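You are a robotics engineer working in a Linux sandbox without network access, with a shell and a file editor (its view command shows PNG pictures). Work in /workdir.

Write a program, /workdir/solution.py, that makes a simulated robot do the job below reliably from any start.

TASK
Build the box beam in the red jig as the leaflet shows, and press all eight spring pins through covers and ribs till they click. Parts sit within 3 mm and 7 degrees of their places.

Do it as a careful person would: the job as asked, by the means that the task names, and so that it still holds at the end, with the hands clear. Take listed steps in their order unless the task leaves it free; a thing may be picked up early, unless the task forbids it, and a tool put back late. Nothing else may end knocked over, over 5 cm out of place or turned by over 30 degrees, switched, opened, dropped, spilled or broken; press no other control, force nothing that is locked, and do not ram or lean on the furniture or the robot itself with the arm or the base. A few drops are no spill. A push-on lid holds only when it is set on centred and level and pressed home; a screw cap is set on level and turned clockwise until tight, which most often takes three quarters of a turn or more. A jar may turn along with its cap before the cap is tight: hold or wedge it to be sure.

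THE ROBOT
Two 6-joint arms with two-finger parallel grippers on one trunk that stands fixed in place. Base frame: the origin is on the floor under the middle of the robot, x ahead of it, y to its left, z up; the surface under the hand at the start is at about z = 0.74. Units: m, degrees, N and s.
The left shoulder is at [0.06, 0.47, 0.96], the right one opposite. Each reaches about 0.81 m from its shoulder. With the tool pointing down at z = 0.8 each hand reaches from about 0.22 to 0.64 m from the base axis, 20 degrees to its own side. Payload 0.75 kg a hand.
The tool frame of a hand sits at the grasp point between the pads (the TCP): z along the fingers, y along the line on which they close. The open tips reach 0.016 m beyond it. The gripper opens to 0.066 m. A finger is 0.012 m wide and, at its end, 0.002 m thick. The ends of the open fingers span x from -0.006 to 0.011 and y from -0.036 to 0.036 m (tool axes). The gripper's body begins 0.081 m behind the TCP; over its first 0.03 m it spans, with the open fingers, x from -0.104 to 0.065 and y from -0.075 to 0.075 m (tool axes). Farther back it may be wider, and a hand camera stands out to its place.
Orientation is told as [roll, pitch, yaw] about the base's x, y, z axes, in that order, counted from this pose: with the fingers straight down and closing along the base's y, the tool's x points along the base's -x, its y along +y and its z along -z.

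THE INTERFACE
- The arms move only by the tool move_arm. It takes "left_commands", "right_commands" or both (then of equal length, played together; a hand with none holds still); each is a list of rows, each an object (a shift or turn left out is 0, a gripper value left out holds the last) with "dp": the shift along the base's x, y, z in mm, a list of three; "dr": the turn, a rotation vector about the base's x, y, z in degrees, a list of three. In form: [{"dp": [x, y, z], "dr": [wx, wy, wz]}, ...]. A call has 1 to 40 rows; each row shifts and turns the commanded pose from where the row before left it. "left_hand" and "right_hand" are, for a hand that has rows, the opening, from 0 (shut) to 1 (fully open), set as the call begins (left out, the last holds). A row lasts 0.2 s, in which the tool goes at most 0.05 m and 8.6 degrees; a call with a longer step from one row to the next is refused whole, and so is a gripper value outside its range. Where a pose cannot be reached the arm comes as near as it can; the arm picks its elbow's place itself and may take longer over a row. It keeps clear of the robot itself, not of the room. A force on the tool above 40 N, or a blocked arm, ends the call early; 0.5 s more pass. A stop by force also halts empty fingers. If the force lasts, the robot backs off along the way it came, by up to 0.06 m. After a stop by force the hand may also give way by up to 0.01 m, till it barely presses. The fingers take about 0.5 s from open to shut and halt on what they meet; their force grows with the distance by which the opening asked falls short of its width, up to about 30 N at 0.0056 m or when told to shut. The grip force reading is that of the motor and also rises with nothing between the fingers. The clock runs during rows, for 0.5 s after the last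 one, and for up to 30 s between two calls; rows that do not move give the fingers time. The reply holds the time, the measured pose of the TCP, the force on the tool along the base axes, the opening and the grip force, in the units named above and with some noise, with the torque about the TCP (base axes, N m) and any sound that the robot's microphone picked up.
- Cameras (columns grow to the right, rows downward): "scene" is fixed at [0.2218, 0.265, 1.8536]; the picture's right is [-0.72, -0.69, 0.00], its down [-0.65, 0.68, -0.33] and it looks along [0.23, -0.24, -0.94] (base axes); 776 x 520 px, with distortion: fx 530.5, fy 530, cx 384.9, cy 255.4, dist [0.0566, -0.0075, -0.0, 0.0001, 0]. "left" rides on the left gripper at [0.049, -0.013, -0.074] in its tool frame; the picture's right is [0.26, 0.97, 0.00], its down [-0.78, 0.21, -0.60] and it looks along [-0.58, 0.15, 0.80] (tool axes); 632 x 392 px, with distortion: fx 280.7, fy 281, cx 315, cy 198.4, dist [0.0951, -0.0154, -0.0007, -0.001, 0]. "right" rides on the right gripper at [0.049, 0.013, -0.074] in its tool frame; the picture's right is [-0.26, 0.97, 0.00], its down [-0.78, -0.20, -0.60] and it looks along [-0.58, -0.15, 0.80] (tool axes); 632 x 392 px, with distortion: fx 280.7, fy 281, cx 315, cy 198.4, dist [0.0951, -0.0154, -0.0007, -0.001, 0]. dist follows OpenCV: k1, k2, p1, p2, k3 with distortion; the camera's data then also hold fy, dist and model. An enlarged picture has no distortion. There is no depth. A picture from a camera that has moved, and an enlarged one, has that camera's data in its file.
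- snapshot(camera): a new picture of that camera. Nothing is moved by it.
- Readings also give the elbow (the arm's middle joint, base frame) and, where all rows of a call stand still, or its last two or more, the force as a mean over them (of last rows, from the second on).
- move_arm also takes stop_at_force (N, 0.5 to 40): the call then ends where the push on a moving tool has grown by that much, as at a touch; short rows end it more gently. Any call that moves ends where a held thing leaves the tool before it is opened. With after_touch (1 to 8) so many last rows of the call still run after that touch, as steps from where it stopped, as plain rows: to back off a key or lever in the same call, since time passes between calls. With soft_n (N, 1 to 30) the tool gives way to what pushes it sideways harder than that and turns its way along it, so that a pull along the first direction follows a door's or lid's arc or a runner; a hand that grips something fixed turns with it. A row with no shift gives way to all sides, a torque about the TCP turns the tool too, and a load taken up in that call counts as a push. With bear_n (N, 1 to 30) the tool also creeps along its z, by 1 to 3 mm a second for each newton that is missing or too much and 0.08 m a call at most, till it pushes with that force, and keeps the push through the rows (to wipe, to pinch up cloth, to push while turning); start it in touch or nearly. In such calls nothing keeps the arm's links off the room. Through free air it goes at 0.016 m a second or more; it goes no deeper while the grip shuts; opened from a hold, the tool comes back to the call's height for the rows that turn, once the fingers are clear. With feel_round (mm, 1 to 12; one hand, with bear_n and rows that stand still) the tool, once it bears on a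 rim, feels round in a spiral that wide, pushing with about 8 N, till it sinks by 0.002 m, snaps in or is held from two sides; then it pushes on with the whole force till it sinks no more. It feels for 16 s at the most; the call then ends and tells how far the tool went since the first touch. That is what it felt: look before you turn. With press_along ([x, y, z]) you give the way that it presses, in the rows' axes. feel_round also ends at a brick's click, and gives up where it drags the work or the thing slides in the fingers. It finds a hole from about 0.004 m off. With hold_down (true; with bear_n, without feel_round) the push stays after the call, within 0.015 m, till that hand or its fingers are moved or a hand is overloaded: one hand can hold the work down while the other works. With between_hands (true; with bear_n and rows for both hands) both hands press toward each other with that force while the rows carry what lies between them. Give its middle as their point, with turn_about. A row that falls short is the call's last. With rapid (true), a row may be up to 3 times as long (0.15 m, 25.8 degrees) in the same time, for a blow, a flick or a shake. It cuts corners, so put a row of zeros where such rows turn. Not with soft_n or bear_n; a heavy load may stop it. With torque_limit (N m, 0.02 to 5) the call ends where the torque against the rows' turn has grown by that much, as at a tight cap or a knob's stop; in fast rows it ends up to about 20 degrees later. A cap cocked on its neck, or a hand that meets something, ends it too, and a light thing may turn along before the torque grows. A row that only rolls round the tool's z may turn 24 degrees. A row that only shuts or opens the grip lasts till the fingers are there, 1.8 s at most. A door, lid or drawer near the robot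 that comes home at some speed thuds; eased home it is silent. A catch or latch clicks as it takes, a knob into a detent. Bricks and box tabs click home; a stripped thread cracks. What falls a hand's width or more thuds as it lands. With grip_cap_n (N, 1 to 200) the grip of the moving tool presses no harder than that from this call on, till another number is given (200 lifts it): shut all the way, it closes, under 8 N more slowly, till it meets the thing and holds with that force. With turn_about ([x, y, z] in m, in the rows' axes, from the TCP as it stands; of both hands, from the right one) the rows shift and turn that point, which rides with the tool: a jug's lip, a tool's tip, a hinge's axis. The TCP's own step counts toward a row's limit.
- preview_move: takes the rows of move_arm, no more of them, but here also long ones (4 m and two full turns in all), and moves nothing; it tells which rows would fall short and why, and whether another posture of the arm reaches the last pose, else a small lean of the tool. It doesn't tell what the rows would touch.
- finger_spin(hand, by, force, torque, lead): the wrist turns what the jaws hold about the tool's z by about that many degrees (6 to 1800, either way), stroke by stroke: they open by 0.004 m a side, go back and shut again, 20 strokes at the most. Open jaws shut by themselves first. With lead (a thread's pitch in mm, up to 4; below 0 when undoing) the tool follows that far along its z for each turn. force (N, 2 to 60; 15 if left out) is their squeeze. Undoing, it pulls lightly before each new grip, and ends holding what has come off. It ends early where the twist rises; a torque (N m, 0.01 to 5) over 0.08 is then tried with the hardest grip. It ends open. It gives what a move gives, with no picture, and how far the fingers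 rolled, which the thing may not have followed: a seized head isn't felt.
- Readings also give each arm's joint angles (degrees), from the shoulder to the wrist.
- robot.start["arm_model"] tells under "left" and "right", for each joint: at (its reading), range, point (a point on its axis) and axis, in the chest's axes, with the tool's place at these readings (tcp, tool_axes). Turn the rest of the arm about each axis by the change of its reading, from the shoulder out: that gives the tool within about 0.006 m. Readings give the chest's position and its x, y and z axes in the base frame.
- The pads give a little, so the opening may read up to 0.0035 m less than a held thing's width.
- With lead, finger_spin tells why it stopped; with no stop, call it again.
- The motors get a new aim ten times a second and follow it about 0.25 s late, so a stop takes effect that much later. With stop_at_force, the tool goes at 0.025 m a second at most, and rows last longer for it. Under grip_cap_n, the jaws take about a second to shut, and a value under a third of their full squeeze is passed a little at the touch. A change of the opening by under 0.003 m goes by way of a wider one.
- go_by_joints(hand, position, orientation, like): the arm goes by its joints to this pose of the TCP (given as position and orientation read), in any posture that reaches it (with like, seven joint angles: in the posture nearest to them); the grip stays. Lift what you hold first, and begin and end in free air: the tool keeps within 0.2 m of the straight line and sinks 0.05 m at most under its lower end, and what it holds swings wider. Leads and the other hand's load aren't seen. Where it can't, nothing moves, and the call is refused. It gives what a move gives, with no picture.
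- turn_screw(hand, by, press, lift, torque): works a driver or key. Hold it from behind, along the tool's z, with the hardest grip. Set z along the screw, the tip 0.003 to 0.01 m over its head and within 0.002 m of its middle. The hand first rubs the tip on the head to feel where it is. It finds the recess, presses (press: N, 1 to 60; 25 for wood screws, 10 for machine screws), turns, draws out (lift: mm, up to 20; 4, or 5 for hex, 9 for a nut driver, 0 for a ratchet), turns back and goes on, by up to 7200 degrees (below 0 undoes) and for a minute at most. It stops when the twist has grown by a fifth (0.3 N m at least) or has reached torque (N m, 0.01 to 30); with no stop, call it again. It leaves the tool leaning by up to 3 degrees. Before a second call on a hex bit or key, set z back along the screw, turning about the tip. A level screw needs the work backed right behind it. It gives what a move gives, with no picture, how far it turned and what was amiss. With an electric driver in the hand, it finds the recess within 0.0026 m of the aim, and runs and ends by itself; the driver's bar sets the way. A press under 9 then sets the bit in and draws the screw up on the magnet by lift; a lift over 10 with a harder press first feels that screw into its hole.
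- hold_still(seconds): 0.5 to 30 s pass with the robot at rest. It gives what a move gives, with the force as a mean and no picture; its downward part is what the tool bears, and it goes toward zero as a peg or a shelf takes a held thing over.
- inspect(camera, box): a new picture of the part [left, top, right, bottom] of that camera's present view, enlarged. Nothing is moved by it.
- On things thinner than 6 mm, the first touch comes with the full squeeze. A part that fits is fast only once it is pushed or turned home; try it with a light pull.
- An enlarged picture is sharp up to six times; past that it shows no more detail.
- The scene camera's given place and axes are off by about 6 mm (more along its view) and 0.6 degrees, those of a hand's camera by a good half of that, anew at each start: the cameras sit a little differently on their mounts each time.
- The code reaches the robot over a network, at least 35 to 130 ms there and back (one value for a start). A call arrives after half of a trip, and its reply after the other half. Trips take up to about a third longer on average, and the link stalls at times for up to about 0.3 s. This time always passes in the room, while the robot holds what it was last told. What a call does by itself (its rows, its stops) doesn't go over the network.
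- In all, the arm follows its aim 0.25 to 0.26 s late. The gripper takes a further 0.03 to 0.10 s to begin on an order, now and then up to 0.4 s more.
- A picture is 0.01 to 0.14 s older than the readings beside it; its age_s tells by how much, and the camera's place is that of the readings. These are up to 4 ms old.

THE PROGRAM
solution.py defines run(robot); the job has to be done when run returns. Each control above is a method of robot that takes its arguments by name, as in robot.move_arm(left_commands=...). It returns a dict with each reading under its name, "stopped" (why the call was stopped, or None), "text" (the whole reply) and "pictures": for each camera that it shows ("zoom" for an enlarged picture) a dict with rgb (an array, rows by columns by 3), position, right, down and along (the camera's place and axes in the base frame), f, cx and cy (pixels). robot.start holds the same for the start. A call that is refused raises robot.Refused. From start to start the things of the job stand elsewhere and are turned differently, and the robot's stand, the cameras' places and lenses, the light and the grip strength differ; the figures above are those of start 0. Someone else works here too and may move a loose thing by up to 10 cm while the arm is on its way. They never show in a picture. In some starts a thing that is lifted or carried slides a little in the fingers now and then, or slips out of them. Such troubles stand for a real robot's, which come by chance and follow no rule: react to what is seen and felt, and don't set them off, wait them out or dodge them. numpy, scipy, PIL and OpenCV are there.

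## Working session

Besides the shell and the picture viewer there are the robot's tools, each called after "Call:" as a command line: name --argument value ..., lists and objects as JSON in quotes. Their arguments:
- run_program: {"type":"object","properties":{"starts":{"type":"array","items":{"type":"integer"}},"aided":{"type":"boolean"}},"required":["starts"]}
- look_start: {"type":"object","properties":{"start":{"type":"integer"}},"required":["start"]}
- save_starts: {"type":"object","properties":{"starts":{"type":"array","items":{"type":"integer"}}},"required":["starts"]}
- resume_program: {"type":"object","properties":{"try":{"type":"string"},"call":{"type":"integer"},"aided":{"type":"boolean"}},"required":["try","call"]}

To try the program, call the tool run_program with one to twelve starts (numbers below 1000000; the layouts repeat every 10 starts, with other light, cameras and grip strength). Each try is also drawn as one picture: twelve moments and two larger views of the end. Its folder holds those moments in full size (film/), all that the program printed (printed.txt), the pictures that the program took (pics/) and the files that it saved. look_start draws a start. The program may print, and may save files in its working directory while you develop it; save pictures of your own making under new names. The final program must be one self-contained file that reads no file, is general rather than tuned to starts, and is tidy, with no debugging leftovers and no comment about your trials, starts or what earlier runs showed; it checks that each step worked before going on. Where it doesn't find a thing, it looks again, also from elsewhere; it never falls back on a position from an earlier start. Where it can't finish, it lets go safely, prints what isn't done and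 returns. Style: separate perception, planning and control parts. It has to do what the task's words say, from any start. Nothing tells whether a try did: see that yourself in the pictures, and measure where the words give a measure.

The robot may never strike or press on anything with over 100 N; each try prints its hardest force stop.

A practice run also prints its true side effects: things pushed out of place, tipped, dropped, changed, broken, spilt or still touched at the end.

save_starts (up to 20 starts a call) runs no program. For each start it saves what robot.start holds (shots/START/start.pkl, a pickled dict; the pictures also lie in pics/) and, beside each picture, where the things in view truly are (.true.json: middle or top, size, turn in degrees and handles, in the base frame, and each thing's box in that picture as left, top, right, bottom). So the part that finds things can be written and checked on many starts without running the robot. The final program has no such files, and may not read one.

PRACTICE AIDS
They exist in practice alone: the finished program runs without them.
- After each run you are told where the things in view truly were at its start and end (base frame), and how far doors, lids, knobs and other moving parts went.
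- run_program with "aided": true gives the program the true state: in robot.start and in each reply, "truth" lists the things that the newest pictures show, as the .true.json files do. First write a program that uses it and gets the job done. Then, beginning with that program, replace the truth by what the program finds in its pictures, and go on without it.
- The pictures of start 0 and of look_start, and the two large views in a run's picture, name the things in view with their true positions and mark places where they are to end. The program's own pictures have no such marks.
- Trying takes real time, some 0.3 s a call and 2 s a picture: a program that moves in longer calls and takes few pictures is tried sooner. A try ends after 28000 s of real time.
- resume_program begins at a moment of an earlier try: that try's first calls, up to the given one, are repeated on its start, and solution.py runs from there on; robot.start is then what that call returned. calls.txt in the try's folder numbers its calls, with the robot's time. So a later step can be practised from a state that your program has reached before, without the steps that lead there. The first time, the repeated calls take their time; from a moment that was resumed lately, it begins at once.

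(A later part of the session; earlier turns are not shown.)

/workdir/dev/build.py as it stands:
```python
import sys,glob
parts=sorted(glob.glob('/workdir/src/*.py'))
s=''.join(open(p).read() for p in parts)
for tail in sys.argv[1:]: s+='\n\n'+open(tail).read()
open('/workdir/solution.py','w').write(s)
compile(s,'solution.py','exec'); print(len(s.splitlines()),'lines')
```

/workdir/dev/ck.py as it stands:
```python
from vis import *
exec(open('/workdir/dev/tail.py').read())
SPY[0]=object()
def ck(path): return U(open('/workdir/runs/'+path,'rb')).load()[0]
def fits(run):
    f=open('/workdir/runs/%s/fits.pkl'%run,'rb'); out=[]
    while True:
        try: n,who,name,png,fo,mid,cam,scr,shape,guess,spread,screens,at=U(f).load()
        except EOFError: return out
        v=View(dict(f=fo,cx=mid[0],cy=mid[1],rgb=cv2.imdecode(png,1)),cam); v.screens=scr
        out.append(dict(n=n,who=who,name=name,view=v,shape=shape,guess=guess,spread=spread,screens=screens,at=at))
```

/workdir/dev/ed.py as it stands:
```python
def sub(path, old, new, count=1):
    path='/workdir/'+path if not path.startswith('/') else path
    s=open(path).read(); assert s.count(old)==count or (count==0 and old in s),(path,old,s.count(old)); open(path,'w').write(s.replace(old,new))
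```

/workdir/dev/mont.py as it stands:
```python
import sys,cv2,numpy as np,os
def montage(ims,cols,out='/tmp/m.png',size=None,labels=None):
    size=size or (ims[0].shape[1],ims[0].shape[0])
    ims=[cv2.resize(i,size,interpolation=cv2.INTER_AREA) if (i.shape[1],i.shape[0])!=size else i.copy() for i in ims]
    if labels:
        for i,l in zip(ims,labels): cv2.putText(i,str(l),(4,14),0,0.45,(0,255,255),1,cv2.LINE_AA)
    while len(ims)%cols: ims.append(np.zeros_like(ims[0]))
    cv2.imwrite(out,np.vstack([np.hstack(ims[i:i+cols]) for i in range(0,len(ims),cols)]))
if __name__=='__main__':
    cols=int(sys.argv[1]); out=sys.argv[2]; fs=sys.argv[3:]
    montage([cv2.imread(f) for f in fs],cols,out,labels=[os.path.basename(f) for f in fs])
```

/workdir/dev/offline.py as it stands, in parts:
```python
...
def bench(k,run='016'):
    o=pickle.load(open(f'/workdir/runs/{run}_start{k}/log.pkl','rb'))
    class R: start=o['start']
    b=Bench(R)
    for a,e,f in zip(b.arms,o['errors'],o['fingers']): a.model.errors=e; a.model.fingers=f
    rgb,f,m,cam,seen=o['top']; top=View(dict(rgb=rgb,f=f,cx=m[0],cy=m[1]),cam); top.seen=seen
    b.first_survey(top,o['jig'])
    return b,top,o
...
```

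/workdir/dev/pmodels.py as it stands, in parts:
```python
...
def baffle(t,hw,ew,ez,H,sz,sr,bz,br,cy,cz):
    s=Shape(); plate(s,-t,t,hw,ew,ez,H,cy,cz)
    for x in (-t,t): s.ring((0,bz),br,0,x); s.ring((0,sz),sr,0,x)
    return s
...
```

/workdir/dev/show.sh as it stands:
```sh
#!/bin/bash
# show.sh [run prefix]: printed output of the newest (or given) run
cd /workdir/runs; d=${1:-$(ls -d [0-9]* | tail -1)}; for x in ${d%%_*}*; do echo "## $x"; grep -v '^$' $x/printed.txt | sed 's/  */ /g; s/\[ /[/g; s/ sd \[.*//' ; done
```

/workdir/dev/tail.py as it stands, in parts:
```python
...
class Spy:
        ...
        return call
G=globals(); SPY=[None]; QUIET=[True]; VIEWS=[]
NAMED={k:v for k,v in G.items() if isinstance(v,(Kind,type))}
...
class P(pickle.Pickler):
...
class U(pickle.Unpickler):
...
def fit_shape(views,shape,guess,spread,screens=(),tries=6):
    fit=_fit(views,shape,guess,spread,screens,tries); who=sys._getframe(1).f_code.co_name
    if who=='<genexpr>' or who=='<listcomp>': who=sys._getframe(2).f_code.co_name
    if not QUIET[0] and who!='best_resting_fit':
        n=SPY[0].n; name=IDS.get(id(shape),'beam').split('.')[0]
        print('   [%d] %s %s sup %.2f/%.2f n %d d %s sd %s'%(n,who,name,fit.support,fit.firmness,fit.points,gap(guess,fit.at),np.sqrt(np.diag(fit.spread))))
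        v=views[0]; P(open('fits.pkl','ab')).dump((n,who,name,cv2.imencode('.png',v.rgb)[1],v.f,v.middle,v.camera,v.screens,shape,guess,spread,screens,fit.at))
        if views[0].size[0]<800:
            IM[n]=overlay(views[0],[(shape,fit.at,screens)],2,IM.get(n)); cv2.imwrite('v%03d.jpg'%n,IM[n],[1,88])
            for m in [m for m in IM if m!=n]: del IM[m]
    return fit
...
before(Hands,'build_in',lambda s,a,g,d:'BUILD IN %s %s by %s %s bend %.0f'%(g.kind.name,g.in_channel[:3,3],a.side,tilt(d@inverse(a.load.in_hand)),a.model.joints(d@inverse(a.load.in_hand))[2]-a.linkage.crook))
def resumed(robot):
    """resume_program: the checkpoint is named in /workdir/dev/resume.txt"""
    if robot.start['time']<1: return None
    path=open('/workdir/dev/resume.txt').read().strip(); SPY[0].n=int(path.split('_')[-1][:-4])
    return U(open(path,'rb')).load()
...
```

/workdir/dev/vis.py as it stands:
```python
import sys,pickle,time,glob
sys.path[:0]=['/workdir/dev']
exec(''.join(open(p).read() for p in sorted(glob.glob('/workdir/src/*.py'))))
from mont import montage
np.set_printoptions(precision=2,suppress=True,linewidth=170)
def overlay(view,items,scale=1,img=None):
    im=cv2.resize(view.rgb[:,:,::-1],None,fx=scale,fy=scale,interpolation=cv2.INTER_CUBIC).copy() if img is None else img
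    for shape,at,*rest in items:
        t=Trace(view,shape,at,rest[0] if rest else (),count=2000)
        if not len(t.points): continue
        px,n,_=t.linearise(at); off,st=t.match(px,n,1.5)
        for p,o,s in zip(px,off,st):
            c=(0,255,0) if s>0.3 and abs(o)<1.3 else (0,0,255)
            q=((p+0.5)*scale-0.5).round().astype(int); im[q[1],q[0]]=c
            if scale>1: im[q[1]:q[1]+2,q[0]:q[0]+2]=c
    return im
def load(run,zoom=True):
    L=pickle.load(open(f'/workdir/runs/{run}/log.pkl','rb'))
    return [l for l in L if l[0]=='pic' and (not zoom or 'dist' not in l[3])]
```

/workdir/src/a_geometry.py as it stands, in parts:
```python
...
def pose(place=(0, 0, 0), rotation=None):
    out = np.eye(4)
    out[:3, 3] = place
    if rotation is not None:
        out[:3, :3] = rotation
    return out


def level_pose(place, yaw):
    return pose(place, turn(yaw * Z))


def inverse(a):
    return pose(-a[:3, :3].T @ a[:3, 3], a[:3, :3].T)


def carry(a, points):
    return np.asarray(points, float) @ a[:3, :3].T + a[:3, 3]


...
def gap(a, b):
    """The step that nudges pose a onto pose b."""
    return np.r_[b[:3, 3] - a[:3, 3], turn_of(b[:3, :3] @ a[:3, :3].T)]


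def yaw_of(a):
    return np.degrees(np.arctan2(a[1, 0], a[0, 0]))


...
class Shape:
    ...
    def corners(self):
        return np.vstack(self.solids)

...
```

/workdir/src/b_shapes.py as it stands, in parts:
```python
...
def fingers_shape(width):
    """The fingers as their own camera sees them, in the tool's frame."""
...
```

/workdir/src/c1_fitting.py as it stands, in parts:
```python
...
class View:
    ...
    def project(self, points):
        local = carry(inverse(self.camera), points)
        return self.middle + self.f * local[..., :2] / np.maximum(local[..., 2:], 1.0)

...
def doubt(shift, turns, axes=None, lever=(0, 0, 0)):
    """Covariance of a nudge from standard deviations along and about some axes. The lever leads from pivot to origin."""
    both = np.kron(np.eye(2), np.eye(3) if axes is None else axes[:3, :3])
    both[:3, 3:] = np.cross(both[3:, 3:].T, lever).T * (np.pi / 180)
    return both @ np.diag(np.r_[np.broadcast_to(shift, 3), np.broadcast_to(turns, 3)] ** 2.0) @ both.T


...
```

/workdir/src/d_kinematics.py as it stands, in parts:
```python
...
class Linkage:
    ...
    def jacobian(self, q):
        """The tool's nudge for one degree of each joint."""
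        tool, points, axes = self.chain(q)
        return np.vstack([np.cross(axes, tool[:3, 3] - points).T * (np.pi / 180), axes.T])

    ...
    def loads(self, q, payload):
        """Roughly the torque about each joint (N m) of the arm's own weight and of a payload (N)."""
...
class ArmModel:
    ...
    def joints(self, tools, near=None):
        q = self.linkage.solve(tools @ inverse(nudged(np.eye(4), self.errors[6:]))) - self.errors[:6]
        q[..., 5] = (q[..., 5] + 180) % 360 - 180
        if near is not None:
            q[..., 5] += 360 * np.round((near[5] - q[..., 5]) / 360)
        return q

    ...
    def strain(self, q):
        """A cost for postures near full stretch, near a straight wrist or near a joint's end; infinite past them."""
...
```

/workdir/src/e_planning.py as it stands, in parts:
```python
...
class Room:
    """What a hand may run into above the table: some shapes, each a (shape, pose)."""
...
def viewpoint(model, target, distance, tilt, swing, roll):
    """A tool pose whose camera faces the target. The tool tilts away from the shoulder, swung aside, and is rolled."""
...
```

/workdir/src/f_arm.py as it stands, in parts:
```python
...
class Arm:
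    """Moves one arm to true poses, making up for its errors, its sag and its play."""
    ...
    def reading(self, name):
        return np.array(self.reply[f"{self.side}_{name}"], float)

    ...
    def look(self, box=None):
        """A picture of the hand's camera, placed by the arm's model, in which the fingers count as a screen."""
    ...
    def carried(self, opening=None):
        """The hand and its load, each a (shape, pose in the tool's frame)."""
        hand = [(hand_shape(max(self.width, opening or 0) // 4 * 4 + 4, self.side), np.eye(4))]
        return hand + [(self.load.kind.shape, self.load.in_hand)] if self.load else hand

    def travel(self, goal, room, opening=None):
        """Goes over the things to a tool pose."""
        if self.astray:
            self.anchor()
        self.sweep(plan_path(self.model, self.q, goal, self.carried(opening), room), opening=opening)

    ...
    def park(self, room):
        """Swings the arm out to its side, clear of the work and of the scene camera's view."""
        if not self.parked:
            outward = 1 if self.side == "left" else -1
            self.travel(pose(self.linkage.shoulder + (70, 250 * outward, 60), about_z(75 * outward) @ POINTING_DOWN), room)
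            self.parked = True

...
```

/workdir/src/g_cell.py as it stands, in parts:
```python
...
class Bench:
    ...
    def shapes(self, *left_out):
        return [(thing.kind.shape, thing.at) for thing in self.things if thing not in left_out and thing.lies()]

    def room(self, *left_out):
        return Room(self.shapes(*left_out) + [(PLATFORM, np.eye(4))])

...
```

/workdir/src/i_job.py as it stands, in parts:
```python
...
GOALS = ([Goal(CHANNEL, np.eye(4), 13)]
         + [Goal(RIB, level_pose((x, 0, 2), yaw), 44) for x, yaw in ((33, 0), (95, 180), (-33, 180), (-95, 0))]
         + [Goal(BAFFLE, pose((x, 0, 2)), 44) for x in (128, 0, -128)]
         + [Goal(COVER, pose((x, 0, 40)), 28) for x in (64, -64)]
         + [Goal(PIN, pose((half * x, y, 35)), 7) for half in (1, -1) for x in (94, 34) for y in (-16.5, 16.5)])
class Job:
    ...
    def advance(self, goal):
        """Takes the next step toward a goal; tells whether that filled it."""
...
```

View /workdir/runs/029_start1/v274.jpg

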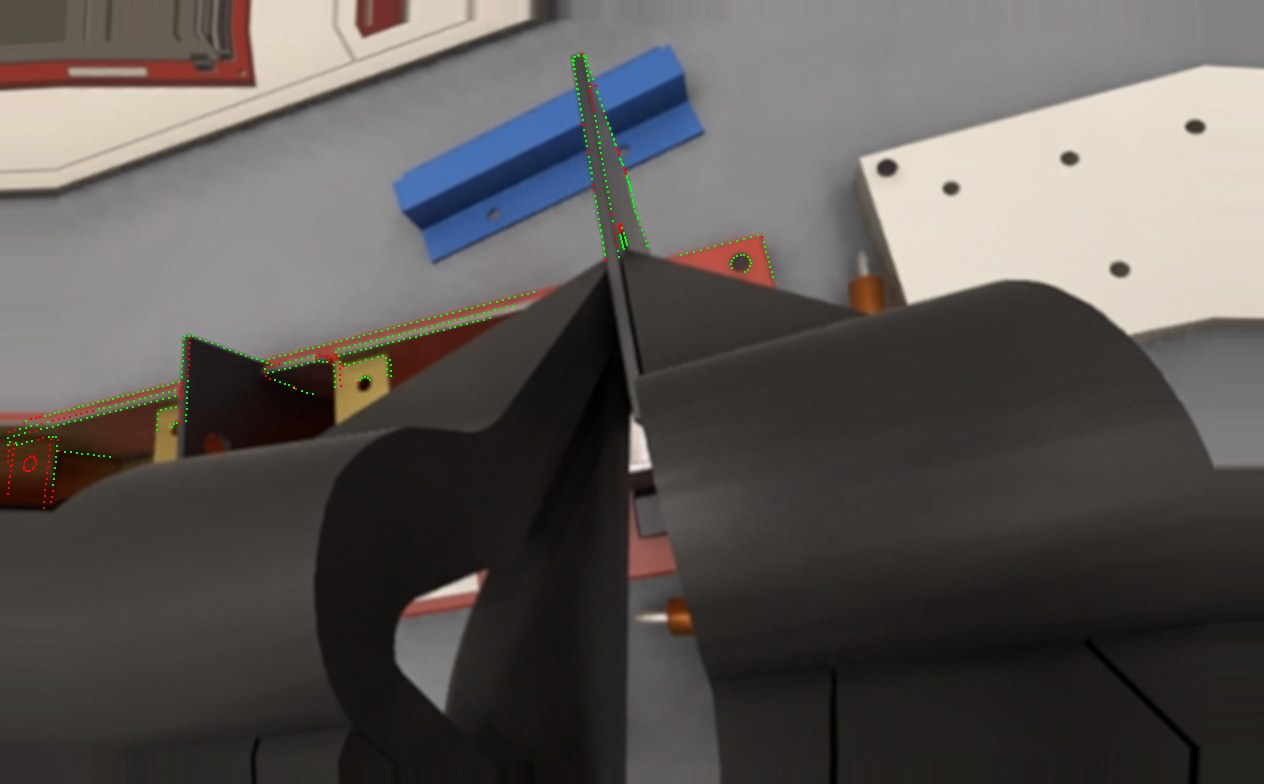

